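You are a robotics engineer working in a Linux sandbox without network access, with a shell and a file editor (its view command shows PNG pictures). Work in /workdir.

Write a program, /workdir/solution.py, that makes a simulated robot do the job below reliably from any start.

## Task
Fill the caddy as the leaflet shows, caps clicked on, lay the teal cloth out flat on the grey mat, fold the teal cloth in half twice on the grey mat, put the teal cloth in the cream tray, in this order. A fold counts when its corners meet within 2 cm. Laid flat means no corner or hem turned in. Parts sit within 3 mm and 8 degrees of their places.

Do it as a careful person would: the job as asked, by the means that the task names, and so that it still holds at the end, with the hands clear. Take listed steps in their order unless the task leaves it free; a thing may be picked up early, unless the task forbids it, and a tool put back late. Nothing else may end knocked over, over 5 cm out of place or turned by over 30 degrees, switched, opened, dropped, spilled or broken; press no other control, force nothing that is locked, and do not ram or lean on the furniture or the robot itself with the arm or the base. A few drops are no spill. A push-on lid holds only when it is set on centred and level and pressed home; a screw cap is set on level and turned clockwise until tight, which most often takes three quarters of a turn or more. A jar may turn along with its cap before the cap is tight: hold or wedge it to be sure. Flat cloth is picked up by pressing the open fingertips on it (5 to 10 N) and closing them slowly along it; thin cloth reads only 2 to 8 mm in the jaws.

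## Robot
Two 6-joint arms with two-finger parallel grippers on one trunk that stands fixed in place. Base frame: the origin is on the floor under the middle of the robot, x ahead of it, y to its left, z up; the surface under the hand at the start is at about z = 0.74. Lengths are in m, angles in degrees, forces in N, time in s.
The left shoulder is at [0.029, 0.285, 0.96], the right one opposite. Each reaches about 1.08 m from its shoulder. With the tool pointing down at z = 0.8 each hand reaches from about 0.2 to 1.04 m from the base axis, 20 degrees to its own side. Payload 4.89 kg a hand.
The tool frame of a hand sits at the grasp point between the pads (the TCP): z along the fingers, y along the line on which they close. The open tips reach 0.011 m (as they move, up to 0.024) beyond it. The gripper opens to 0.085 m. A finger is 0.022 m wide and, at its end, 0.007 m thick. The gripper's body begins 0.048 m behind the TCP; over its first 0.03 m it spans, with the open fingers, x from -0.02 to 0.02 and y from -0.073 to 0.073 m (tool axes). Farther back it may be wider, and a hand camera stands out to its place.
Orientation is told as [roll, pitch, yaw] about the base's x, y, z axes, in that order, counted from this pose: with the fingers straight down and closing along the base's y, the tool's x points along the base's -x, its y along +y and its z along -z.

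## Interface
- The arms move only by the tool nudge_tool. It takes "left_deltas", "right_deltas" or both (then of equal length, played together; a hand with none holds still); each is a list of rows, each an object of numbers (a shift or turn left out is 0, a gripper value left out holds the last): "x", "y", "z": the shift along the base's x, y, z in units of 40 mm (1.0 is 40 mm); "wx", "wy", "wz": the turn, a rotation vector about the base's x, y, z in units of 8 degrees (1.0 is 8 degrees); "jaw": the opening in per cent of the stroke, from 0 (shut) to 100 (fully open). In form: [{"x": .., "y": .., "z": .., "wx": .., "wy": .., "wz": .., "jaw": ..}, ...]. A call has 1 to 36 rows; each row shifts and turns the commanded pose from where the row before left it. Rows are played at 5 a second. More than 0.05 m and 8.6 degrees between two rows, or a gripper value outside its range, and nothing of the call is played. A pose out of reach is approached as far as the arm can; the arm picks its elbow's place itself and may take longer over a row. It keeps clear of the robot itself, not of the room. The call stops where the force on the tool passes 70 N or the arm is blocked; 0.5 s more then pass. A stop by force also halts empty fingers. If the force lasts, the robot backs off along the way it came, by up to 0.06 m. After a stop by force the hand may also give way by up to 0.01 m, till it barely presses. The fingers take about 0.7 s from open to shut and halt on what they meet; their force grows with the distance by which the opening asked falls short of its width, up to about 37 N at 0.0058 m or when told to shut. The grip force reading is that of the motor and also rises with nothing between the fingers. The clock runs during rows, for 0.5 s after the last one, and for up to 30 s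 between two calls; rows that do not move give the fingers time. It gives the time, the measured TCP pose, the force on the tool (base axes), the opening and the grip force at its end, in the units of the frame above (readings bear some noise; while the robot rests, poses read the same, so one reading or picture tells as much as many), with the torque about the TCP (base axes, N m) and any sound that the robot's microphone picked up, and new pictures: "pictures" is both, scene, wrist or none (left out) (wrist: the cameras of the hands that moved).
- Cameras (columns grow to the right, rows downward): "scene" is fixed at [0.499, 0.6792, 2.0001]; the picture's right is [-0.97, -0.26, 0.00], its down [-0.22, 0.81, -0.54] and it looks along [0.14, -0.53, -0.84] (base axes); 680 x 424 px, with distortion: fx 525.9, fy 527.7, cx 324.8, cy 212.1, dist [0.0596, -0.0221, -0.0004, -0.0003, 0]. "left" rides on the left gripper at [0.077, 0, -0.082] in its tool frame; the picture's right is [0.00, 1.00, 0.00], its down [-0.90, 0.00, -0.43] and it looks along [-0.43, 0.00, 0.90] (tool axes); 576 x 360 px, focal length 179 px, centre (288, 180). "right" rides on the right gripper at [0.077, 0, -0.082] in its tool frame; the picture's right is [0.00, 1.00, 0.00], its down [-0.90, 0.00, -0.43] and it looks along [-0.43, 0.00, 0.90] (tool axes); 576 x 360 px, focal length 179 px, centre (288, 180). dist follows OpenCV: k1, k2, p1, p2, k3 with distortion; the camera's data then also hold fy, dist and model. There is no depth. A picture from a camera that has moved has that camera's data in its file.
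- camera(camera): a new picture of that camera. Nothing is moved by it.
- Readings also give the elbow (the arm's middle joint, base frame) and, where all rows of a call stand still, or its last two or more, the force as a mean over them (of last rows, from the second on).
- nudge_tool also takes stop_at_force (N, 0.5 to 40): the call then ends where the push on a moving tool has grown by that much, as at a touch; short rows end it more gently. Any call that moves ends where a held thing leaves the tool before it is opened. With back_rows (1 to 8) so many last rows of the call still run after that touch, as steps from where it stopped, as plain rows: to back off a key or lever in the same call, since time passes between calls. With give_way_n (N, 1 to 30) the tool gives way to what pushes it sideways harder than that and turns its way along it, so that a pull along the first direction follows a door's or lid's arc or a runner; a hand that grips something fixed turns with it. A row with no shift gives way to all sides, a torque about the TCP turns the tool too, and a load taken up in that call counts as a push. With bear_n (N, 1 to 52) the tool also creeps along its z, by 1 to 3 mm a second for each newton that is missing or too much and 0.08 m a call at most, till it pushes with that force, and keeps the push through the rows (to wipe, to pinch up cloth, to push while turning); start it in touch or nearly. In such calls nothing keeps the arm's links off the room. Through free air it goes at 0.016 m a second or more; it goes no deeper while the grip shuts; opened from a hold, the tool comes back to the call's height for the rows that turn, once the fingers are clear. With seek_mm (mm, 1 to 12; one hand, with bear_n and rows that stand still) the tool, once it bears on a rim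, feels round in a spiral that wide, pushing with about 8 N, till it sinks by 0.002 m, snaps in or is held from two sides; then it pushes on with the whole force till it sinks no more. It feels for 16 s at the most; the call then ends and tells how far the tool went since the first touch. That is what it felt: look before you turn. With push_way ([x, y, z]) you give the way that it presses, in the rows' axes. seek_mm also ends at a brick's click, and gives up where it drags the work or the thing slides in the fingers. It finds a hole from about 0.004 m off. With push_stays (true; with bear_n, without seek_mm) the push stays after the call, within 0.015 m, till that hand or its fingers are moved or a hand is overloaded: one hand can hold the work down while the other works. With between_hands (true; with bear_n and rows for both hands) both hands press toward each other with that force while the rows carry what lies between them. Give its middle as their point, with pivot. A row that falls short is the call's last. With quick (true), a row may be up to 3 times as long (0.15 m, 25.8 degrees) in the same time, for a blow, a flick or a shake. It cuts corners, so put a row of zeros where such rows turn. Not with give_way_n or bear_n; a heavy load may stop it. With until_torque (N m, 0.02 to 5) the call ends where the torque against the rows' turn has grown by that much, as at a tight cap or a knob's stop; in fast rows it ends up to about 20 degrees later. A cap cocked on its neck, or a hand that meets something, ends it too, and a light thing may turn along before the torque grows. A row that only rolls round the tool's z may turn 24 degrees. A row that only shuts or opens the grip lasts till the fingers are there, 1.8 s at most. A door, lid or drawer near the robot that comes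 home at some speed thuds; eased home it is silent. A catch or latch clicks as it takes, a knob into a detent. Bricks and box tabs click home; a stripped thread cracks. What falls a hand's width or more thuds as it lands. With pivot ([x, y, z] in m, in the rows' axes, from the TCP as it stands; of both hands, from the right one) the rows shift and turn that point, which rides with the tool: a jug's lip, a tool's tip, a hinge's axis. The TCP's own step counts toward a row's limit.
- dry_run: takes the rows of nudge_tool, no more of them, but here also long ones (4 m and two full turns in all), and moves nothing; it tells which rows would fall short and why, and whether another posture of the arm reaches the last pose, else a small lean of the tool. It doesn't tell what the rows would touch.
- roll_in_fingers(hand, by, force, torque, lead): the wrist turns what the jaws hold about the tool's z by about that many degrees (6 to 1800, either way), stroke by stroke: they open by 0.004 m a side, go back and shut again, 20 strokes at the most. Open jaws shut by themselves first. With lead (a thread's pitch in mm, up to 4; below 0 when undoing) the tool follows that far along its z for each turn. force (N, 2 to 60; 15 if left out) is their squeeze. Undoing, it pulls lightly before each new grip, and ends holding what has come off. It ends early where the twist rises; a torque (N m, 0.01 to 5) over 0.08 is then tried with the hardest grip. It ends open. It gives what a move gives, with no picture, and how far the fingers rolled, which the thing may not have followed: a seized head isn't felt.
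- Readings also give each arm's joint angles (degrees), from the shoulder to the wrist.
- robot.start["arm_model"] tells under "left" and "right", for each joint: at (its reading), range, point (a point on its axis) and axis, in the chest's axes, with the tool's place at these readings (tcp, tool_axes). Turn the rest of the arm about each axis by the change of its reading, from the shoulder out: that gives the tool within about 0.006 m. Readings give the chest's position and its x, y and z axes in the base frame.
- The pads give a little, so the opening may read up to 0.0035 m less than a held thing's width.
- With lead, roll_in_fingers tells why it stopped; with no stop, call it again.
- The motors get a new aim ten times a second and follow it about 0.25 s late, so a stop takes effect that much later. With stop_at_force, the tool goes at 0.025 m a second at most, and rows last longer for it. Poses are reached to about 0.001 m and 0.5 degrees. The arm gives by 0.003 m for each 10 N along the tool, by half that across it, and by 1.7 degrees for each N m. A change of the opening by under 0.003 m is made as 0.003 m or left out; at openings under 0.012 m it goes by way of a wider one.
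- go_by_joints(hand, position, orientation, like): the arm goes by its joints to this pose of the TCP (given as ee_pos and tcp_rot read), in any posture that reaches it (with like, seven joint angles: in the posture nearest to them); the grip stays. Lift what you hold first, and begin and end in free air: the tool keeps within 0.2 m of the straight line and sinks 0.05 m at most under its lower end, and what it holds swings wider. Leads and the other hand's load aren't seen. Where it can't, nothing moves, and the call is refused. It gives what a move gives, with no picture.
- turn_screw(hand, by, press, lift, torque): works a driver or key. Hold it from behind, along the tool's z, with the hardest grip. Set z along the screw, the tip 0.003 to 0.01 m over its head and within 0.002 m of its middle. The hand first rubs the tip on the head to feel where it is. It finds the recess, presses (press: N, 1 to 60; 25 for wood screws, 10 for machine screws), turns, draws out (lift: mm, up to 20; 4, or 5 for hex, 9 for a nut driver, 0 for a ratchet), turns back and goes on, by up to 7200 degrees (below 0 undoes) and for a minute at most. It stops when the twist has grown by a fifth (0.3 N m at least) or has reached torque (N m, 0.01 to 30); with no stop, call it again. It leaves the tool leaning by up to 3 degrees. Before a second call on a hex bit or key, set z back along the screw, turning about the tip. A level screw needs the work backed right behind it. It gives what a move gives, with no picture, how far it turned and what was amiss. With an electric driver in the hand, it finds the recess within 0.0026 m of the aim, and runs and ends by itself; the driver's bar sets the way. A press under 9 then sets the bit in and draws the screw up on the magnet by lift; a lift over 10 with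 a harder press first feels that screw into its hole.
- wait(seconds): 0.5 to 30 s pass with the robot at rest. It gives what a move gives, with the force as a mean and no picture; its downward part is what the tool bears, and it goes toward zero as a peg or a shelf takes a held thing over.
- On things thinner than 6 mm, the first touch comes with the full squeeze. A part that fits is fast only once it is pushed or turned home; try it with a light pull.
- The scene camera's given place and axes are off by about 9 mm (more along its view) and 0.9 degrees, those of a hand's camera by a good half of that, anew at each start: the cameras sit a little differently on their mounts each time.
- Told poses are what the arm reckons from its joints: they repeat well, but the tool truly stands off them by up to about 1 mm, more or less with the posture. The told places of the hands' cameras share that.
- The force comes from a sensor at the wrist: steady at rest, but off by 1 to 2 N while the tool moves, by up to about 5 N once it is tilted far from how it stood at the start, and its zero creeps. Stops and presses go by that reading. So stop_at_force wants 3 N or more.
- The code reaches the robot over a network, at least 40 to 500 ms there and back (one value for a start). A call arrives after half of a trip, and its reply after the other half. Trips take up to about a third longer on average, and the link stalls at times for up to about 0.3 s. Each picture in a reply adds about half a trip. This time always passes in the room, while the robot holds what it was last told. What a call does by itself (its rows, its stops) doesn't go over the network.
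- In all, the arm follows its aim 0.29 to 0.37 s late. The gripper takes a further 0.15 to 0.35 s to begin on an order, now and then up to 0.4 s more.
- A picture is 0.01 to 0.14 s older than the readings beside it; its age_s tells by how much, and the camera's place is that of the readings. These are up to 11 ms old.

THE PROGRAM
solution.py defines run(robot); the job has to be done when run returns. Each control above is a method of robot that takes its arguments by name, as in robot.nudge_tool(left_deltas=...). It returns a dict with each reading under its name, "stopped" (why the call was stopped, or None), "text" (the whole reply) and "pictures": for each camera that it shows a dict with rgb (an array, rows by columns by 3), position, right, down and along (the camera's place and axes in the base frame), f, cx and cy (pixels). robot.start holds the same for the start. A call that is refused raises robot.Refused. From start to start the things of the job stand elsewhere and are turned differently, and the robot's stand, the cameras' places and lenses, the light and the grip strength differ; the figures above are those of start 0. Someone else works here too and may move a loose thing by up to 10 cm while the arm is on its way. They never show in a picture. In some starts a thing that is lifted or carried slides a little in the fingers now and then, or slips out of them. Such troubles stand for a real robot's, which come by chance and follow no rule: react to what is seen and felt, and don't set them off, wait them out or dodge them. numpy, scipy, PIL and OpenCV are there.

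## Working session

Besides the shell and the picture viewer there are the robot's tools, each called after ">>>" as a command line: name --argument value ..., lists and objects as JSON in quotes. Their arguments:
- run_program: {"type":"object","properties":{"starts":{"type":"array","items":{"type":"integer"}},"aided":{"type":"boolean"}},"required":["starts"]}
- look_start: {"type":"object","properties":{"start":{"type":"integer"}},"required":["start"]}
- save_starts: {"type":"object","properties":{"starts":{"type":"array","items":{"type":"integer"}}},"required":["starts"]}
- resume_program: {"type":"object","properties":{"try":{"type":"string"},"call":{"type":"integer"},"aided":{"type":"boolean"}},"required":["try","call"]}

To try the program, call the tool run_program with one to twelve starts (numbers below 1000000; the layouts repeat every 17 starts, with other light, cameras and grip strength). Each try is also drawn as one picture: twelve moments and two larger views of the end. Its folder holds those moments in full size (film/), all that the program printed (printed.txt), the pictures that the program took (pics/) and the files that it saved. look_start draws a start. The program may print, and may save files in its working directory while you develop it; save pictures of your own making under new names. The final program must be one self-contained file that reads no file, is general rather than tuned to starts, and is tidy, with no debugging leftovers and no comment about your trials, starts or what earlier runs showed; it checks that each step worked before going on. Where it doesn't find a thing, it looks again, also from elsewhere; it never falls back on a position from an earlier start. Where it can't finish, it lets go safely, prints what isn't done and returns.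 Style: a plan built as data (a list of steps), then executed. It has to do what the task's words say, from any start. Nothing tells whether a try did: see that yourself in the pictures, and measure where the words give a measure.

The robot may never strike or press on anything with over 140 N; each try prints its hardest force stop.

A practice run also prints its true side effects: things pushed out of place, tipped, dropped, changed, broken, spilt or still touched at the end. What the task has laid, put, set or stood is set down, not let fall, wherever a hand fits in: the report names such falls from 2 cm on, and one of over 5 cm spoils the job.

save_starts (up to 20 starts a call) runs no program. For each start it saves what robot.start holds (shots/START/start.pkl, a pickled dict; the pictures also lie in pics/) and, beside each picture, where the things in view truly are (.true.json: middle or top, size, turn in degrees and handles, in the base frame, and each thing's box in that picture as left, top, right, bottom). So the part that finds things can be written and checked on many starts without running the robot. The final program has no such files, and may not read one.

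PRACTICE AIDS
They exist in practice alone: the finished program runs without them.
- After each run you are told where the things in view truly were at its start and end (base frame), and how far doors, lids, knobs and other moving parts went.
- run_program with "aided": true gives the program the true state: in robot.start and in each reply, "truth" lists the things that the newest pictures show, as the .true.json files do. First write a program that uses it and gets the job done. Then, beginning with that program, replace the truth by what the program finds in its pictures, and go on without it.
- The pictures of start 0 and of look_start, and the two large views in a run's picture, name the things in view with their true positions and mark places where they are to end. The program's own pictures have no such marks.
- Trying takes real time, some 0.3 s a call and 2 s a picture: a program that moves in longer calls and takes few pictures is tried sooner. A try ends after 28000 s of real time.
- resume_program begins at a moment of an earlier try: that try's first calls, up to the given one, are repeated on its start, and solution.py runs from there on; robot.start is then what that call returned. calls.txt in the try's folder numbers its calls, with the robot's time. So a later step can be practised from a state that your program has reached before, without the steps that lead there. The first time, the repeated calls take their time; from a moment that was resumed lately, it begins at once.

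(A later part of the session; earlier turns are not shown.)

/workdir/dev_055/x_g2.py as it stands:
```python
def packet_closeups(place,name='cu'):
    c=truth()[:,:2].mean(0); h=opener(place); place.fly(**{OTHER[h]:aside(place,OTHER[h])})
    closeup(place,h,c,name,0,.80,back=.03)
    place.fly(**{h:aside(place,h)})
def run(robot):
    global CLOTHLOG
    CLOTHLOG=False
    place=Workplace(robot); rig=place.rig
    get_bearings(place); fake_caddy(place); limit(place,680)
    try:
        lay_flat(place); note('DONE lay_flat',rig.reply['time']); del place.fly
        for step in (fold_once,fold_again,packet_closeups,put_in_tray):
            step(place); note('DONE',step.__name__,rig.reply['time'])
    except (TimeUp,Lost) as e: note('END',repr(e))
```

```bash
cd /workdir; cat dev/j_fold.py dev/k_tray.py
```

```text
# ---------------------------------------------------------------- folding the cloth

SPLAY = 30
TURN = 72
OPENER = "left"
RUN_UP = 0.19
BARED = 0.007
SPRING_BACK = np.array([0.0025, 0.001])
INSIDE_HEM, INSIDE_FOLD = 0.0115, 0.003
TWO_LAYERS = (0.0024, 0.0065)


def facing(angle, splayed=None, tilt=0.0):
    """Tool axes for two hands that hold a fold between them: cameras outward, fingers closing across the fold.

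    A splayed hand leans outward, to make room for the other one."""
    left = heading(angle + 90)
    return {hand: turn(at(left, 0) * -tilt) @ down(angle - 90 * SIDE[hand], -SIDE[hand] * SPLAY * (hand == splayed) * left)
            for hand in HANDS}


def fold_grips(place, spots, splayed=None):
    """Brings both hands over the line between two spots, and gives their grips there."""
    angle = bearing(spots["left"] - spots["right"]) - 90
    place.fly(LOW_TRAVEL_Z, **abreast(place, sum(spots.values()) / 2, angle, 0.26, 0.11, facing(angle, splayed)))
    return {hand: (spots[hand], axes) for hand, axes in facing(angle, splayed).items()}


def hang_doubled(place, spots, goal, angle, splayed=None):
    """Lifts the cloth that is pinched at two spots, and takes it to over the goal, facing this way."""
    middle, width = sum(spots.values()) / 2, dist(*spots.values())
    first = bearing(spots["left"] - spots["right"]) - 90
    carry(place, *(abreast(place, middle + share * (goal - middle), first + share * (angle - first), width, height,
                           facing(first + share * (angle - first), splayed))
                   for share, height in ((0.0, 0.165), (0.5, 0.16), (1.0, 0.16))), step=0.02, still=1)


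def lay_doubled(place, width, end, angle, trailing, splayed=None):
    """Lays down what hangs doubled, with its fold at the end given: ahead of that if trailing is 1, behind it if -1."""
    low, tilt = (0.013, 15) if splayed else (0.008, 30)
    way_down = ((RUN_UP, 0.14, 0), (0.125, 0.105, 0), (0.035, 0.03, tilt - 10), (0.02, low, tilt), (0.0, low, tilt))
    stations = [abreast(place, end + trailing * away * heading(angle), angle, width, height,
                        facing(angle, splayed, trailing * lean)) for away, height, lean in way_down]
    sweep(place, stations[:3], step=0.015)
    sweep(place, stations[3:], step=0.008, still=1)
    release(place, *HANDS, gap=0.026)


def bared_widths(views, outline, first, last, out, most):
    """How wide the lower layer shows at the start, the middle and the end of the edge that lies this way from a line
    inside the outline. The upper layer's hem is the nearly straight line that casts the most shade."""
    steps, along = np.arange(0.0, most, 0.0005), np.linspace(0, 1, int(dist(first, last) / 0.002))
    edges = np.array([outline.edge(first + share * (last - first), out) for share in along])
    edges = ndimage.gaussian_filter1d(edges, 1.5, axis=0, mode="nearest")
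    contrast, weights = 0.0, 1e-9
    for view in views:
        inner, outer = (view.project(lifted(edges[:, None] - (steps[:, None] + s) * out, CLOTH_Z)) for s in (0.001, -0.001))
        weight = view.sees(inner) / np.linalg.norm(lifted(edges, CLOTH_Z) - view.origin, axis=1)[:, None] ** 4
        contrast = contrast + weight * np.log((view.sample(inner)[..., 1] + 1) / (view.sample(outer)[..., 1] + 1))
        weights = weights + weight
    contrast = ndimage.uniform_filter1d(contrast / weights, 3, axis=0)
    shade = np.clip(contrast - np.where(steps < 0.0035, 0.05, 0.02), 0, 0.12) - 0.3 * steps + 0.008 * (steps == 0)
    start, end, sag = (values.ravel() for values in np.meshgrid(steps, steps, np.linspace(-0.004, 0.004, 5)))
    lines = np.outer(start, 1 - along) + np.outer(end, along) + np.outer(sag, 4 * along * (1 - along))
    cells = np.clip(np.round(lines / 0.0005).astype(int), 0, len(steps) - 1)
    best = np.argmax(shade[np.arange(len(along)), cells].mean(1) - 0.6 * np.abs(start - end) - 1.5 * np.abs(sag))
    return lines[best, [0, len(along) // 2, -1]]


def look_along(place, xy, angle):
    """Views of both hands from close by, in which a line through this point, across the way they face, is not hidden."""
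    poses = abreast(place, xy, angle, 0.23, 0.085, facing(angle))
    place.fly(0.84, 2, **{hand: pose._replace(gap=STROKE) for hand, pose in poses.items()})
    views = [place.rig.look(hand) for hand in HANDS]
    outline = see_cloth(views, around(xy))
    if outline is None or outline.depth(xy)[0] < 0:
        raise Lost("the cloth isn't where it was laid")
    return views, outline


def middle_of_edge(outline, quad, way):
    return quad.centre + way * np.mean([(outline.edge(quad.point(0, v), way) - quad.centre) @ way
                                        for v in np.linspace(-0.15, 0.15, 7)])


class Strip:
    """The cloth folded once, its open edge ahead, and how far its lower layer shows there and at the two ends."""

    def __init__(self, place, centre, angle):
        views, outline = look_along(place, centre + 0.05 * heading(angle), angle)
        self.quad = quad = Quad(outline, angle)
        if not -0.008 < quad.length - CLOTH_SIDE / 2 < 0.02 or abs(quad.width - CLOTH_SIDE) > 0.03:
            raise Lost("the first fold is askew")
        out, left = heading(quad.yaw), heading(quad.yaw + 90)

        first, middle, last = bared_widths(views, outline, quad.point(0.3, 0.9), quad.point(0.3, -0.9), out, 0.04)
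        self.seam, self.askew = min(middle, middle / 2 + (first + last) / 4), first - last
        self.ends = {hand: bared_widths(views, outline, quad.point(0.8, 0.6 * SIDE[hand]), quad.point(0.0, 0.6 * SIDE[hand]),
                                        SIDE[hand] * left, 0.025)[:2] @ [0.7, 0.3] for hand in HANDS}
        self.hem = middle_of_edge(outline, quad, out)
        self.fold = middle_of_edge(outline, quad, -out)  #DEV
        note('strip', quad.sides, round(quad.yaw, 1), 'bared', np.array([first, middle, last]) * 1000, 'ends', np.array([*self.ends.values()]) * 1000)  #DEV
        show('bare', outline, [self.hem, self.fold], place.spot(-.02, 0), 0.2); errors(quad.yaw)  #DEV

    def slides(self):
        """How each hand is to slide the upper layer, ahead and left, for an even seam to show."""
        middle = (self.seam if self.seam > 0.0015 else -0.001) - BARED
        askew = np.clip(0.38 * self.askew, -0.01, 0.01)
        left = (self.ends["left"] - self.ends["right"]) / (1 + (min(self.ends.values()) > 0.002))
        return {hand: np.array([middle + SIDE[hand] * askew, left]) for hand in HANDS}


def slide_layer(place, angle, spots, slides):
    """Presses on the upper layer and slides it, ahead and left, by a little more than it springs back."""
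    rig, axes = place.rig, facing(angle)
    lean = tips_over(place, "right", spots["right"], 0.0, axes["right"]).axes @ axes["right"].T
    press_on(place, {hand: (xy, lean @ axes[hand]) for hand, xy in spots.items()}, 0.06, 7)
    rig.move(0.003, 2, dict(bear_n=7, push_way=DOWNWARD),
             **{hand: Pose(rig.position(hand) + at(frame(angle) @ (slide + np.clip(slide, -SPRING_BACK, SPRING_BACK)), 0))
                for hand, slide in slides.items()})
    rise(place, spots, 0.03)


def strip_spot(place):
    """Where the cloth is to lie after the first fold: on a far mat, toward the left hand, which has to reach round it."""
    return place.spot(-0.018, np.clip(place.mat.centre[0] - 0.83, 0.0, 0.05))


def fold_once(place):
    flat = Quad(overview(place), place.mat.yaw)
    spots = {hand: flat.point(0.03, SIDE[hand] * (1 - 0.04 / flat.width)) for hand in HANDS}
    angle = place.mat.yaw + TURN
    end = strip_spot(place) - CLOTH_SIDE / 4 * heading(angle)
    pinch_both(place, fold_grips(place, spots), 0.04)
    hang_doubled(place, spots, end + RUN_UP * heading(angle), angle)
    lay_doubled(place, dist(*spots.values()), end, angle, 1)


def line_up_layers(place):
    """Slides the upper layer square on the lower one. A seam of that stays bare, since a pinch takes only the layers
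    that the finger tips lie on."""
    strip = Strip(place, strip_spot(place), place.mat.yaw + TURN)
    for count in range(7):
        slides, quad = strip.slides(), strip.quad
        lenience = 0.0005 * max(count - 1, 0)
        if -0.001 < strip.seam - BARED < 0.002 + lenience and np.abs([*slides.values()]).max() < 0.003 + 2 * lenience:
            return strip
        note('slides', slides)  #DEV
        spots = {hand: quad.point(0.2, 0) + SIDE[hand] * 0.1 * heading(quad.yaw + 90) for hand in HANDS}
        slide_layer(place, quad.yaw, spots, slides)
        strip = Strip(place, quad.centre, quad.yaw)
    raise Lost("the layers don't slide on each other")


def fold_again(place):
    strip = line_up_layers(place)
    quad, splayed, angle = strip.quad, OPENER, place.mat.yaw
    out = heading(quad.yaw)
    fold = middle_of_edge(look_along(place, quad.centre - 0.05 * out, quad.yaw)[1], quad, -out)
    note('foldedge', round(1000 * (fold - strip.fold) @ out, 1), round(1000 * dist(fold, strip.hem), 1))  #DEV
    spots = {hand: strip.hem - INSIDE_HEM * out if hand == splayed else fold + INSIDE_FOLD * out for hand in HANDS}
    end = place.spot(np.clip(0.87 - place.mat.centre[0], 0.0, 0.04), 0.0)
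    if len(pinch(place, fold_grips(place, spots, splayed), 0.046)) < 2:
        raise Lost("the doubled cloth can't be pinched up")
    wide(place, 'f2')  #DEV
    hang_doubled(place, spots, end - RUN_UP * heading(angle), angle, splayed)
    wide(place, 'f2'); errors(angle); note('HANG', place.rig.gap(splayed), place.rig.gap(OTHER[splayed]), np.round(1000 * (truth()[:, :2] - tips_of(place.rig, splayed)[:2]) @ frame(angle)).astype(int).tolist())  #DEV
    lay_doubled(place, dist(*spots.values()), end, angle, -1, splayed)
    folded_twice(place)


def folded_twice(place):
    """The outline and the edges of the cloth, if it lies there as a square of half its side."""
    outline = overview(place)
    quad = Quad(outline, place.mat.yaw)
    note('quad', quad.sides, round(quad.ragged, 4), quad.lacks, round(quad.skew, 1), round(quad.yaw), quad.centre - place.mat.centre)  #DEV
    show('fold2', outline, quad.corners, None, 0.12); errors(place.mat.yaw)  #DEV
    if np.abs(quad.sides - CLOTH_SIDE / 2).max() > 0.025:
        raise Lost("the second fold is askew")
    return outline, quad


# ---------------------------------------------------------------- putting the cloth in the tray

TRAY_SIDE, TRAY_RIM_Z = 0.21, TABLE_Z + 0.022
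TOW_LENGTH, TOW_ASKEW, TOW_REACH = 0.09, 22, 0.99
BEARER = "left"


def see_tray(views, grid):
    image = overhead(views, grid, "cream", (TABLE_Z + TRAY_RIM_Z) / 2)
    centre, yaw, contrast = square_search(grid, image, TRAY_SIDE, 0.015)
    see_tray.contrast = contrast  #DEV
    return Square(centre, yaw) if contrast > 0.4 else None


def find_tray(place):
    views = []
    for ahead, left, z in ((0.06, 0.3, 0.98), (0.02, 0.45, 1.0), (-0.1, 0.36, 1.05), (0.0, 0.1, 1.05)):
        views.append(place.look_from(BEARER, place.hover(BEARER, place.spot(ahead, left), z)))
        tray = see_tray(views, place.grid(0.003))
        if tray and len(views) > 1:
            note('tray', tray, see_tray.contrast, SPY.truth.get('cream tray'))  #DEV
            return tray
    raise Failed("the cream tray is not to be seen")


def towing(start, first, end, last, shoulder):
    """Points along a smooth way by which a cloth is drawn by the left part of its edge, and how it faces at each."""
    t = np.linspace(0, 1, 200)[:, None]
    line = ((1 - t) ** 3 * start + 3 * (1 - t) ** 2 * t * (start + 0.1 * heading(first + TOW_ASKEW))
            + 3 * (1 - t) * t ** 2 * (end - 0.3 * heading(last + TOW_ASKEW + 5)) + t ** 3 * end)
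    line = shoulder + (line - shoulder) * np.minimum(1, TOW_REACH / np.linalg.norm(line - shoulder, axis=1))[:, None]
    tail, angles = start - TOW_LENGTH * heading(first + TOW_ASKEW), [first]
    for xy in line:
        angles.append(angles[-1] + wrap(bearing(xy - tail) - TOW_ASKEW - angles[-1]))
        tail = xy - TOW_LENGTH * heading(angles[-1] + TOW_ASKEW)
    return list(zip(line, angles[1:]))[4::5]


def put_in_tray(place):
    """Takes the folded cloth by its last fold, where all four layers end, and draws it over the tray's rim, so that it
    never hangs open."""
    rig, tray = place.rig, find_tray(place)

    def inside(ahead, left):
        return tray.centre + frame(tray.yaw) @ [ahead, left]

    axes = rig.leaning(BEARER, [at(inside(-0.015, left), MAT_Z + 0.08) for left in (-0.18, -0.08)], down(tray.yaw), True)

    def tool(angle):
        return turn((angle - 90 - tray.yaw) * UP) @ axes

    for more in (0.0, 0.005, 0.01):
        outline, quad = folded_twice(place)
        out = heading(quad.yaw)
        place.fly(**{OTHER[BEARER]: aside(place, OTHER[BEARER])})
        if scoop(place, BEARER, outline.edge(quad.point(0, 0.65), out), out, tool(quad.yaw), 0.024 + more):
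            break
    else:
        raise Lost("the folded cloth can't be taken")
    handpics(place, 'pin'); errors(quad.yaw)  #DEV
    stations = []
    shoulder = rig.models[BEARER].points[0, :2]
    for xy, angle in towing(tips_of(rig, BEARER)[:2], quad.yaw, inside(-0.042, 0.064), tray.yaw + 90, shoulder):
        left = (xy - tray.centre) @ heading(tray.yaw + 90)
        height = np.interp(left, [-0.2, -0.14, -0.05, 0.06], [0.035, 0.06, 0.055, 0.014])
        stations.append({BEARER: tips_over(place, BEARER, xy, height, tool(angle))})
    for first in range(0, len(stations), 10):
        sweep(place, stations[first:first + 10], still=1)
        scenepic(place, 'tow', xy=tray.centre); errors(bearing(rig.position(BEARER)[:2] - truth()[:, :2].mean(0))); note('TOW')  #DEV
    release(place, BEARER, gap=0.04)

    outline = look_at_cloth(place, BEARER, tray.centre - [0.06, 0], 0.97)
    quad = Quad(outline, tray.yaw)
    note('intray', quad.sides, round(quad.ragged, 4), np.abs((outline.points - tray.centre) @ frame(tray.yaw)).max(0), 'at', (quad.centre - tray.centre) @ frame(tray.yaw), round(quad.yaw - tray.yaw))  #DEV
    show('tray', outline); errors(tray.yaw + 90); place.tray = tray  #DEV
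    if np.abs((outline.points - tray.centre) @ frame(tray.yaw)).max() > TRAY_SIDE / 2 + 0.01:
        raise Lost("the cloth doesn't lie within the tray")
    if np.abs(quad.sides - CLOTH_SIDE / 2).max() > 0.03:
        raise Lost("the cloth has come unfolded")
```

```bash
cd /workdir; cat dev/e_room.py dev/x_all.py dev/x_g2.py dev/x_util.py dev/devlog.py
```

```text
# ---------------------------------------------------------------- the workplace

TRAVEL_Z = 0.93


class Workplace:
    """The robot and what it knows of the table."""

    def __init__(self, robot):
        self.rig = Rig(robot)
        self.mat = self.table = self.caddy = self.tray = None
        self.standing = {}
        self.placed = {}

    def spot(self, ahead, left):
        """A point of the table, counted from the middle of the mat."""
        return self.mat.centre + frame(self.mat.yaw) @ [ahead, left]

    def grid(self, cell):
        corners = np.array([self.spot(x, y) for x in (self.table.low[0], self.table.high[0])
                            for y in (self.table.low[1], self.table.high[1])])
        return Grid(corners.min(0), corners.max(0), cell)

    def hover(self, hand, xy, z, yaw=0.0, gap=STROKE, lean=(0.0, 0.0)):
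        return Pose(at(xy, z), self.rig.leaning(hand, at(xy, z), down(yaw, lean)), gap)

    def travel(self, hand, pose, height=TRAVEL_Z):
        """The way to a pose over everything that stands on the table."""
        here, goal = self.rig.position(hand), pose.position
        if dist(here[:2], goal[:2]) < 0.01:
            return [pose]
        way = []
        if here[2] < height - 0.01:
            way.append(Pose(at(here, height), self.rig.leaning(hand, at(here, height), self.rig.axes(hand))))
        if goal[2] < height - 0.01:
            way.append(Pose(at(goal, height), self.rig.leaning(hand, at(goal, height), pose.axes), pose.gap))
        return way + [pose]

    def fly(self, height=TRAVEL_Z, still=0, **poses):
        for _ in range(3):
            paths = {hand: self.travel(hand, pose, height) for hand, pose in poses.items()}
            if self.rig.move(still=still, **paths) or not self.rig.felt_leave():
                return

    def look_from(self, hand, pose, height=TRAVEL_Z):
        self.fly(height, 1, **{hand: pose})
        return self.rig.look(hand)

    def parked(self, hand, gap=STROKE):
        return self.hover(hand, self.spot(-0.17, 0.38 * SIDE[hand]), 1.0, gap=gap)


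def get_bearings(place):
    """Finds the mat and the table, and learns on the mat's edges how the hand cameras sit."""
    rig = place.rig
    views = [rig.view(name, picture) for name, picture in rig.robot.start["pictures"].items()]
    for ahead in (0.45, 0.6, 0.7):
        place.mat = find_mat(views)
        if place.mat:
            break
        rig.move(still=1, **{hand: place.hover(hand, (ahead, 0.25 * SIDE[hand]), 1.1) for hand in HANDS})
        views = [rig.look(name) for name in rig.cameras]
    if not place.mat:
        raise Failed("the grey mat is not to be seen")

    views, mats = {hand: [] for hand in HANDS}, {}
    for shift in (0.0, 0.03, -0.04):
        for ahead, out, z, yaw, lean in ((-0.04, 0.17, 1.0, 0, 0), (-0.04, 0.17, 0.94, 75, 0), (0.0, 0.17, 0.89, 0, -20),
                                         (-0.04, 0.17, 0.94, -75, 0), (-0.1, 0.3, 0.98, 0, -10)):
            rig.move(still=2, **{hand: place.hover(hand, place.spot(ahead + shift, out * SIDE[hand]), z, yaw * SIDE[hand],
                                                   lean=(lean, 0)) for hand in HANDS})
            for hand in HANDS:
                views[hand].append(rig.look(hand))
        place.mat = find_mat(views["left"] + views["right"]) or place.mat
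        mats = {hand: calibrate(rig.cameras[hand], views[hand], place.mat) for hand in HANDS}
        if all(mats.values()):
            place.mat = Square(*np.array([np.mean(values, 0) for values in zip(*mats.values())], object))
            place.table = find_table(views["left"] + views["right"], place.mat)
            note(place.mat, place.table[1:], [rig.cameras[h].mount for h in HANDS])  #DEV
            return
    raise Failed("the hand cameras can't be lined up on the mat")


def run(robot):
    global CLOTHLOG; CLOTHLOG=False
    place=Workplace(robot); rig=place.rig
    get_bearings(place)
    try:
        measure_caddy(place)
        for f,t in [(set_in_socket,t) for t in BOTTLES.values()]+[(put_cap_on,c) for c in CAPS]+[(set_in_socket,t) for t in TOOLS]:
            try: f(place,t)
            except Failed as e: note('FAILED',e); print(e)
        check_caddy(place)
    except Exception: note('CRASH',_tb.format_exc()); print('caddy crash')
    note('DONE caddy',rig.reply['time'])
    limit(place,rig.reply['time']+800)
    for again in range(2):
        try:
            for step in (lay_flat,fold_once,fold_again,put_in_tray):
                step(place); note('DONE',step.__name__,rig.reply['time'])
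            break
        except Lost as e: note('END',repr(e)); print(e); let_cloth_go(place)
        except (TimeUp,Failed) as e: note('END',repr(e)); print(repr(e)); break
def stack_views(place,c,yaw,name):
    for back,z,lean in ((0.0,.83,0),(0.09,.80,25)):
        v=place.look_from('left',place.hover('left',c-back*heading(yaw),z,yaw,lean=lean*heading(yaw)),.85)
        u,w=v.project(at(c,MAT_Z)).astype(int); r=50
        keep(name,cv2.resize(np.clip(v.raw[max(w-r,0):w+r,max(u-r,0):u+r,::-1],0,255).astype(np.uint8),(400,400),interpolation=cv2.INTER_CUBIC)); note('STACK',name,c,yaw)
    rise(place,['left'],.08,.04)
def packet_closeups(place):
    place.fly(right=aside(place,'right')); stack_views(place,truth()[:,:2].mean(0),place.mat.yaw-20,'cu')
def tray_closeups(place): stack_views(place,truth()[:,:2].mean(0),place.tray.yaw+20,'ct')
def run(robot):
    global CLOTHLOG
    CLOTHLOG=False
    place=Workplace(robot); rig=place.rig
    get_bearings(place); fake_caddy(place); limit(place,520)
    try:
        lay_flat(place); note('DONE lay_flat',rig.reply['time']); del place.fly
        for step in (fold_once,fold_again,packet_closeups,put_in_tray,tray_closeups):
            step(place); note('DONE',step.__name__,rig.reply['time'])
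    except (TimeUp,Lost) as e: note('END',repr(e))
def truth(): return np.array(SPY.truth['teal cloth']['own_corners'])
def held(place):
    if 'teal cloth' not in SPY.truth: return None
    c=truth()-MAT_Z*UP; out={}
    for h in HANDS:
        if place.rig.gap(h)<.01:
            d=np.linalg.norm(c-tips_of(place.rig,h),axis=1); out[h[0]]=(int(d.argmin()),int(d.min()*1000))
    return out
def handpics(place,name):
    ims=[np.clip(place.rig.look(h).raw[90:290,188:388,::-1],0,255).astype(np.uint8) for h in HANDS]
    keep(name,np.vstack([cv2.resize(i,(400,400))[100:300] for i in ims]))
def scenepic(place,name,z=.8,xy=None):
    v=place.rig.look('scene'); u,w=v.project(at(place.spot(0,0) if xy is None else xy,z)).astype(int)
    keep(name,cv2.resize(np.clip(v.raw[max(w-100,0):w+100,max(u-100,0):u+100,::-1],0,255).astype(np.uint8),(400,400),interpolation=cv2.INTER_CUBIC))
def crop(place,h,name,label=''):
    im=cv2.resize(np.clip(place.rig.look(h).raw[100:280,198:378,::-1],0,255).astype(np.uint8),(400,400),interpolation=cv2.INTER_CUBIC)
    cv2.putText(im,label,(2,394),0,.7,(255,255,0),2); keep(name,im)
def status(place,name):
    o=overview(place); show(name,o,[],place.spot(-.02,0)); return o
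def plough(place,h,edge,out,gap,lean0,lean1,fixed,force=8,outside=.004,about=0,tilt=0):
    """outer finger's pad starts `outside` beyond the edge; fixed=1: inner finger stays, 0: symmetric"""
    rig=place.rig; yaw=closing_along(out,about)
    def pose(g,lean):
        ax=turn(at(out,0)*tilt)@down(yaw,-lean*out); s=np.sign(ax[:2,1]@out)
        pad=edge+(outside-(gap-g)*(1+fixed)/2)*out
        tip=at(pad,MAT_Z)+.007*np.sin(np.radians(lean))*UP+.011*abs(ax[2,0])*UP
        return Pose(tip-s*ax[:,1]*g/2-tip_reach(g)*ax[:,2],ax,g)
    p=pose(gap,lean0)
    place.fly(LOW_TRAVEL_Z,**{h:p._replace(position=p.position+.035*UP)})
    rig.shift(.015,1,**{h:p._replace(position=p.position+.006*UP)})
    rig.play({h:[{}]*5},bear_n=force,push_way=DOWNWARD)
    dz=rig.position(h)[2]-p.position[2]; note('press',round(dz*1000,1),rig.force(h),rig.reply[h+'_moment'])
    path=[pose(g,l) for g,l in zip(np.linspace(gap,0,11)[1:],np.linspace(lean0,lean1,11)[1:])]
    path=[q._replace(position=at(q.position,rig.position(h)[2]+q.position[2]-p.position[2])) for q in path]
    rig.go(h,*path,still=2,bear_n=force,push_way=DOWNWARD)
    rig.shift(.008,2,**{h:Pose(rig.position(h)+.016*UP,gap=0.0)})
    return rig.gap(h)
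def errors(angle):
    c=truth(); loc=(c[:,:2]-c[:,:2].mean(0))@frame(angle)
    note('ERR',[(int(round(1000*a)),int(round(1000*b)),round(1000*(z-MAT_Z),1)) for (a,b),z in zip(loc,c[:,2])])
def hang(place,name):
    place.rig.look('scene'); c=truth()-MAT_Z*UP; hs=[h for h in HANDS if place.rig.gap(h)<.012]
    note('hang',name,np.round(1000*(tips_of(place.rig,hs[0])[2]-c[:,2])).astype(int) if hs else None,[int(1000*dist(c[i],c[j])) for i,j in ((0,1),(1,2),(2,3),(3,0),(0,2),(1,3))])
class TimeUp(Exception): pass
def limit(place,seconds):
    fly=place.fly
    def capped(*a,**k):
        if place.rig.reply['time']>seconds: raise TimeUp()
        return fly(*a,**k)
    place.fly=capped

def true_thing(thing):
    n={'putty pot':'cleaning putty pot'}.get(thing.name,thing.name.replace(' cap',' bottle cap'))
    return SPY.truth.get(n)
def off(thing,xy):
    t=true_thing(thing)
    return None if t is None or xy is None else np.round((np.array(xy[:2])-t['centre'][:2])*1000,1)
def true_of(thing):
    t=true_thing(thing); return t and (t['centre'],t['tilt'],t['foot_top_z'][0])
def inhand(rig,thing):
    t=true_thing(thing); return t and (np.round(rig.axes(WORKER).T@(np.array(t['centre'])-rig.position(WORKER))*1000,1),t['tilt'])
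def corner_state(place,name):
    place.rig.look('scene'); c=truth()
    note('STATE',name,np.round((c[:,2]-MAT_Z)*1000).astype(int),[int(1000*dist(c[i,:2],c[j,:2])) for i,j in ((0,1),(1,2),(2,3),(3,0),(0,2),(1,3))])
    return c
def closeup(place,h,xy,name,yaw=0,z=.8,lean=(0,0),back=.0):
    ax=down(yaw,lean)
    v=place.look_from(h,Pose(at(xy+back*heading(yaw),z),place.rig.leaning(h,at(xy,z),ax),STROKE),.84)
    u,w=v.project(at(xy,MAT_Z)).astype(int); r=60
    im=np.clip(v.raw[max(w-r,0):w+r,max(u-r,0):u+r,::-1],0,255).astype(np.uint8)
    keep(name,cv2.resize(im,(400,400),interpolation=cv2.INTER_CUBIC))

def fake_caddy(place):
    place.caddy=Caddy(place.spot(.083,-.34),place.mat.yaw); place.placed={t:SOCKET_FLOOR_Z for t in [*BOTTLES.values(),*TOOLS]}
def variant():
    q=open('/workdir/queue.txt').read().split('\n'); open('/workdir/queue.txt','w').write('\n'.join(q[1:])); note('VARIANT',q[0]); return eval('dict('+q[0]+')')
def wide(place,name):
    for h in HANDS:
        keep(name,cv2.resize(np.clip(place.rig.look(h).raw[20:300,148:428,::-1],0,255).astype(np.uint8),(400,400),interpolation=cv2.INTER_CUBIC))
class Layers:
    """truth of the four corners, bottom to top, as (ahead, outward, z) from a reference point"""
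    def __init__(s,place,quad,first):
        c=truth(); s.place=place; s.side=SIDE[opener(place)]
        ahead=np.argsort(c[:,:2]@heading(first)); top,bottom=ahead[:2],ahead[2:]
        key=lambda k:c[k,:2]@heading(quad.yaw)
        s.order=[*sorted(bottom,key=key),*sorted(top,key=key)[::-1]]; s.ref=np.zeros(2)
    def xy(s): return truth()[s.order][:,:2]
    def say(s,tag,look=True,ref=None):
        if look: s.place.rig.look('scene')
        c=truth()[s.order]; loc=(c[:,:2]-(s.ref if ref is None else ref))@frame(s.place.mat.yaw)*[1,s.side]
        sp=max(dist(a,b) for a in c for b in c)
        note('LAY',f'{tag:7}',' | '.join(f'{1000*a:4.0f} {1000*b:3.0f} {1000*(z-MAT_Z):2.0f}' for (a,b),z in zip(loc,c[:,2])),f' s{1000*sp:.0f}')

import pickle as _pickle, time as _time, traceback as _tb, builtins as _bi, sys as _sys
class _Spy:
    def __init__(s, robot):
        s._r=robot; s.start=robot.start; s.Refused=robot.Refused; s.n=0; s.f=open('log.pkl','wb'); s.t=open('log.txt','w'); s.truth={}
        s._put(('start',{},robot.start))
    def _put(s,e):
        name,k,r=e; r=dict(r)
        for t in r.get('truth',[]): s.truth[t['name']+('_top' if 'top' in t else '')]=t
        if r.get('pictures'):
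            r['pictures']={c:{**{a:b for a,b in p.items() if a!='rgb'},'png':cv2.imencode('.png',np.asarray(p['rgb']))[1]} for c,p in r['pictures'].items()}
        _pickle.dump((name,k,r),s.f); s.f.flush()
    def note(s,*a):
        with np.printoptions(precision=4,suppress=True): _bi.print('#',s.n,*a,file=s.t,flush=True)
    def __getattr__(s,name):
        fn=getattr(s._r,name)
        def call(**k):
            r=fn(**k); s.n+=1; s._put((name,k,r))
            who=_sys._getframe(1); names=[]
            while who and len(names)<7: names.append(who.f_code.co_name); who=who.f_back
            names=[n for n in names if n not in('play','move','go','look','run','_run','<module>','<listcomp>','<genexpr>')][:2]
            line=f"{s.n} {r.get('time','')} {name[:5]} {'<'.join(names)} {k.get('camera','')}"
            for h in('left','right'):
                if h+'_deltas' in k or (name=='wait'): line+=f" {h[0].upper()} {r[h+'_ee_pos']} {r[h+'_tcp_rot']} F{r.get(h+'_mean force',r[h+'_contact_force'])} g{r[h+'_finger_gap']} {r[h+'_grasp_force']}"
            known=('time','left_','right_','chest','left joints','right joints','taken')
            line+=' '+' | '.join(l.replace('the force on the tool changed by as much as was asked; the commanded pose now lies on the row','TOUCH@').split('@')[0][:150] for l in r['text'].split('\n') if not l.startswith(known+('stops so far','hardest')))
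            c=[t for t in r.get('truth',[]) if t['name']=='teal cloth']
            if c and CLOTHLOG: line+=f"\n      cloth {c[0]['own_corners']} {c[0]['lies_open']} {c[0]['top_z']}"
            _bi.print(line,file=s.t,flush=True)
            return r
        return call
CLOTHLOG=True
SPY=None
def note(*a):
    if SPY: SPY.note(*a)
    else: _bi.print(*a)
def keep(name,img):
    if SPY: cv2.imwrite(f'{SPY.n:04d}_{name}.png',img)
_run=run
def run(robot):
    global SPY
    SPY=_Spy(robot); t=_time.time()
    try: _run(SPY)
    except Exception: note(_tb.format_exc()); _bi.print('CRASH',_tb.format_exc()[-400:])
    _bi.print('real',round(_time.time()-t))
def resume(robot, folder):
    import os
    L=[]
    with open('/workdir/runs/'+folder+'/log.pkl','rb') as f:
        while len(L)<60:
            try: e=_pickle.load(f)
            except Exception: break
            for p in (e[2].get('pictures') or {}).values():
                if 'png' in p: p['rgb']=cv2.imdecode(p.pop('png'),1)
            L.append(e)
    class Fake:
        start=L[0][2]; n=0
        def __getattr__(s,name):
            def call(**k):
                s.n+=1; return L[s.n][2]
            return call
    place=Workplace(Fake()); get_bearings(place)
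    place.rig.robot=robot; place.rig.reply=robot.wait(seconds=0.5)
    return place
def cloth_truth(place,name='scene'):
    place.rig.look(name); t=SPY.truth['teal cloth']; return np.array(t['own_corners'])
```

```bash
cd /workdir; cat dev/d_parts.py
```

```text
# ---------------------------------------------------------------- finding the caddy and its parts

# A part is round. Its bands run from the top down, in mm: (colour, upper height, radius, lower height, radius).
# grip is the height at which the finger tips take it, socket the colour of its place in the caddy,
# and match how well its drawing must fit there to tell it from the empty place.
Part = namedtuple("Part", "name socket match radius height grip bands")


def part(name, socket, match, grip, *bands):
    return Part(name, socket, match, max(max(b[2], b[4]) for b in bands) / 1000, bands[0][1] / 1000, grip / 1000, bands)


def bottle(name, colour, radius, height):
    return part(name, colour, 0.68, height - 38, ("pale", height, 7, height - 13, 7),
                (colour, height - 13, radius - 3, height - 15.5, radius), (colour, height - 15.5, radius, 36, radius),
                ("pale", 36, radius, 15, radius), (colour, 15, radius, 0, radius))


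def cap(colour, radius):
    return part(colour + " cap", colour, 0.82, 4, (colour, 20, radius, 0, radius))


BOTTLES = {"green": bottle("lens polish bottle", "green", 13, 65), "red": bottle("alcohol bottle", "red", 15, 73),
           "blue": bottle("screen spray bottle", "blue", 17, 83)}
CAPS = {"green": cap("green", 11), "red": cap("red", 13), "blue": cap("blue", 15)}
TOOLS = [
    part("putty pot", "pale", 0.77, 22, ("pale", 42, 16, 35, 16), ("pale", 35, 16, 32, 19), ("pale", 32, 19, 0, 19)),
    part("air blower", "orange", 0.85, 23, (None, 82, 2, 54, 4), ("orange", 54, 11, 40, 21), ("orange", 40, 21, 0, 21)),
    part("swab tube", "yellow", 0.55, 28, ("pale", 54, 11.5, 47, 11.5), ("yellow", 47, 11.5, 44, 14),
         ("yellow", 44, 14, 37, 14), ("pale", 37, 14, 16, 14), ("yellow", 16, 14, 0, 14)),
    part("lens brush", "purple", 0.72, 24, (None, 69, 8, 62, 10), (None, 62, 10, 41, 8), ("purple", 41, 9.5, 38.5, 11),
         ("purple", 38.5, 11, 0, 11))]
PARTS = [*BOTTLES.values(), *CAPS.values(), *TOOLS]

# Sockets by colour: the place in the caddy's own axes and the radius of the coloured rim.
SOCKETS = {"pale": (-0.028, -0.079, 0.0225), "purple": (-0.028, -0.027, 0.0145), "orange": (-0.028, 0.027, 0.0245),
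           "yellow": (-0.028, 0.081, 0.0175), "green": (0.028, -0.06, 0.0165), "red": (0.028, 0.0, 0.0185),
           "blue": (0.028, 0.06, 0.0205)}
CADDY_HALF = np.array([0.058, 0.108])
RIM_Z, SOCKET_FLOOR_Z = TABLE_Z + 0.02, TABLE_Z + 0.0045


class Caddy(namedtuple("Caddy", "centre yaw")):
    def socket(self, colour):
        x, y, _ = SOCKETS[colour]
        return self.centre + x * heading(self.yaw) + y * heading(self.yaw + 90)

    def covers(self, xy, margin=0.0):
        local = (xy - self.centre) @ frame(self.yaw)
        return np.all(np.abs(local) < CADDY_HALF + margin, -1)


def overhead(views, grid, colour, z, favour=0):
    """A colour's likeness on the level z, averaged over the views that see each cell; favour is that of near ones."""
    total, count = 0.0, 0.0
    for view in views:
        pixels = grid.pixels(view, z)
        weight = view.sees(pixels) / np.linalg.norm(lifted(grid.xy, z) - view.origin, axis=-1) ** favour
        total, count = total + view.sample(pixels, view.colour(colour)) * weight, count + weight
    return (total / np.maximum(count, 1e-9)).astype(np.float32)


def ring_mean(image, grid, inner, outer):
    reach = int(outer / grid.cell) + 1
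    radius = np.hypot(*np.mgrid[-reach:reach + 1, -reach:reach + 1]) * grid.cell
    kernel = ((radius >= inner) & (radius <= outer)).astype(np.float32)
    return cv2.filter2D(image, -1, kernel / kernel.sum(), borderType=cv2.BORDER_CONSTANT)


def find_table(views, mat):
    """The outline of the table top: the rectangle around the wood that joins the mat."""
    grid = Grid(mat.centre - [0.6, 1.0], mat.centre + [0.6, 1.0], 0.005)
    wood = cv2.morphologyEx((overhead(views, grid, "wood", TABLE_Z) > 0.5).astype(np.uint8), cv2.MORPH_OPEN, disc(2))
    labels, _ = ndimage.label(wood | (np.abs(grid.xy - mat.centre).max(-1) < MAT_SIDE / 2 + 0.02))
    top = (labels == labels[tuple(grid.index(mat.centre).astype(int))]) & (wood > 0)
    local = (grid.xy[top] - mat.centre) @ frame(mat.yaw)
    return Table(mat, *np.percentile(local, [0.2, 99.8], axis=0))


class Table(namedtuple("Table", "mat low high")):
    def covers(self, xy, margin=0.0):
        local = (xy - self.mat.centre) @ frame(self.mat.yaw)
        return np.all((local > self.low - margin) & (local < self.high + margin), -1)


def find_caddy(views, grid):
    """The caddy, roughly: where the rims of all colours stand in their pattern."""
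    rims = {}
    for colour, (_, _, radius) in SOCKETS.items():
        image = overhead(views, grid, colour, RIM_Z)
        rims[colour] = (ring_mean(image, grid, radius - 0.003, radius + 0.002)
                        - ring_mean(image, grid, radius + 0.004, radius + 0.008))
    found = []
    for yaw in np.arange(-180, 180, 3.0):
        origin = Caddy(np.zeros(2), yaw)
        score = sum(ndimage.shift(rim, -np.round(origin.socket(colour) / grid.cell), order=0)
                    for colour, rim in rims.items()) / len(rims)
        found.append((score.max(), yaw, grid.best(score)))
    score, yaw, centre = max(found, key=lambda f: f[0])
    find_caddy.score = score  #DEV
    return Caddy(centre, yaw) if score > 0.13 else None


def fit_caddy(view, caddy):
    """The caddy's exact place from the rims in a close view; None if they aren't about where they were."""
    angles = np.arange(0, 360, 7.5)
    spokes = np.column_stack([np.cos(np.radians(angles)), np.sin(np.radians(angles))])
    bright = view.rgb.max(2)
    values = np.r_[caddy.centre, caddy.yaw]
    for reach, tolerance in ((0.007, 0.0015), (0.003, 0.0005), (0.0025, 0.0003)):
        now, steps, marks = Caddy(values[:2], values[2]), np.linspace(-reach, reach, 29), {}
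        for colour, (_, _, radius) in SOCKETS.items():
            def pixels(offset):
                points = now.socket(colour) + spokes[:, None] * (radius + steps + offset)[:, None]
                return view.project(lifted(points, RIM_Z))
            middle = pixels(0)
            ridge = view.sample(middle, bright) - np.maximum(*(view.sample(pixels(o), bright) for o in (-0.003, 0.003)))
            ridge = ridge * (view.sample(middle, view.colour(colour)) > 0.3) * view.sees(middle)
            weight = np.clip(ridge - 0.5 * ridge.max(1, keepdims=True), 0, None) + 1e-9
            points = now.socket(colour) + spokes * (radius + weight @ steps / weight.sum(1))[:, None]
            marks[colour] = points[ridge.max(1) > 15]

        def misfit(v):
            return np.concatenate([np.linalg.norm(points - Caddy(v[:2], v[2]).socket(colour), axis=1) - SOCKETS[colour][2]
                                   for colour, points in marks.items()])

        if sum(map(len, marks.values())) < 40:
            return None
        fit = least_squares(misfit, values, loss="cauchy", f_scale=tolerance, x_scale=[0.001, 0.001, 1])
        values = fit.x
    fit_caddy.fit = fit; fit_caddy.marks = marks  #DEV
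    return Caddy(values[:2], values[2]) if np.sum(np.abs(fit.fun) < 0.0007) >= 45 else None


def draw_part(view, thing, foot):
    """How the part would look standing there: the picture's window, its colours in it, and the rim around it."""
    box = np.array(np.meshgrid([-1, 1], [-1, 1], [0, 1])).reshape(3, -1).T
    corners = view.project(foot + box * [thing.radius + 0.007, thing.radius + 0.007, thing.height])
    low, high = np.floor(corners.min(0)).astype(int), np.ceil(corners.max(0)).astype(int)
    if np.any(high - low > 260):
        return None
    fine = (np.stack(np.meshgrid(np.arange(2 * (high[0] - low[0])), np.arange(2 * (high[1] - low[1]))), -1) - 0.5) / 2
    rays = view.rays(low + fine)
    slope = (rays[..., :2] / np.minimum(rays[..., 2:], -1e-3)).astype(np.float32)
    free, nearest, layers = np.ones(fine.shape[:2], bool), np.inf, {}
    for colour, top, top_radius, bottom, bottom_radius in thing.bands:
        gap = np.inf
        for share in np.linspace(0, 1, int(top - bottom) // 2 + 2):
            z = foot[2] + (top + share * (bottom - top)) / 1000
            offset = slope * np.float32(z - view.origin[2]) + (view.origin[:2] - foot[:2]).astype(np.float32)
            gap = np.minimum(gap, np.hypot(offset[..., 0], offset[..., 1])
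                             - np.float32(top_radius + share * (bottom_radius - top_radius)) / 1000)
        if colour:
            layers[colour] = layers.get(colour, False) | (free & (gap < 0))
        free, nearest = free & (gap >= 0), np.minimum(nearest, gap)

    def shrink(mask):
        return cv2.resize(mask.astype(np.float32), tuple(high - low), interpolation=cv2.INTER_AREA)

    return low, {colour: shrink(mask) for colour, mask in layers.items()}, shrink(nearest < 0.005)


def match_part(view, thing, foot, reach):
    """Shifts the part's drawing by up to reach pixels to where it fits best: the new foot and the fit, 0 to 1."""
    drawn = draw_part(view, thing, foot)
    if drawn is None:
        return foot, None
    low, layers, near = drawn
    window = np.stack(np.meshgrid(np.arange(-reach, near.shape[1] + reach), np.arange(-reach, near.shape[0] + reach)), -1)
    seen = view.sample(window + low, view.clear)
    body = sum(layers.values())
    if body.sum() < 12 or cv2.matchTemplate(seen, body, cv2.TM_CCORR)[reach, reach] < 0.6 * body.sum():
        return foot, None
    score, weights = 0.0, 0.0
    for colour, layer in layers.items():
        image = view.sample(window + low, view.colour(colour)) * seen
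        region = near if colour != "pale" or len(layers) == 1 else body
        weight = np.sqrt(layer.sum()) * (0.7 if colour == "pale" else 1.0)
        both = cv2.matchTemplate(image, layer, cv2.TM_CCORR)
        either = cv2.matchTemplate(image, region, cv2.TM_CCORR) + cv2.matchTemplate(seen, layer, cv2.TM_CCORR)
        score, weights = score + weight * 2 * both / (either + 1), weights + weight
    score = score / weights
    if list(layers) == ["pale"]:
        outline = cv2.morphologyEx(body, cv2.MORPH_GRADIENT, disc(1))
        edges = view.sample(window + low, view.colour("edge"))
        score = score * (0.3 + 0.7 * cv2.matchTemplate(edges, outline, cv2.TM_CCORR) / outline.sum())
    row, column = np.unravel_index(np.argmax(score), score.shape)
    shift = np.array([column, row], float) - reach
    for axis, line, k in ((0, score[row], column), (1, score[:, column], row)):
        if 0 < k < 2 * reach:
            shift[axis] += 0.5 * (line[k - 1] - line[k + 1]) / min(line[k - 1] - 2 * line[k] + line[k + 1], -1e-9)
    level = foot + 0.7 * thing.height * UP
    return at(view.on_plane(view.project(level) + shift, level[2]), foot[2]), float(score.max())


def fit_part(view, thing, foot, reach=8):
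    for pixels in (reach, 2, 1):
        foot, quality = match_part(view, thing, foot, pixels)
        if quality is None:
            return foot, 0.0
    return foot, quality


def find_part(views, grid, thing, allowed):
    """The place, among the allowed cells, that looks most like the part standing on the table, and how much so."""
    coloured = [band for band in thing.bands if band[0]]
    score = 0.0
    for colour in dict.fromkeys(band[0] for band in coloured):
        _, top, _, _, radius = next(band for band in coloured if band[0] == colour)
        image = overhead(views, grid, colour, TABLE_Z + top / 1000)
        score = score + (ring_mean(image, grid, 0, radius / 1000)
                         - 0.7 * ring_mean(image, grid, radius / 1000 + 0.004, radius / 1000 + 0.01))
    score, found = score * allowed, []
    for _ in range(4):
        xy = grid.best(score)
        score[np.linalg.norm(grid.xy - xy, axis=-1) < 0.015] = 0
        fits = [fit for fit in (match_part(view, thing, at(xy, TABLE_Z), 3) for view in views) if fit[1] is not None]
        if fits:
            quality = np.array([q for _, q in fits])
            found.append((quality.sum() / (len(fits) + 0.15), np.median([foot[:2] for foot, _ in fits], 0)))
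    return max(found, key=lambda f: f[0])[::-1] if found else (None, 0.0)
```

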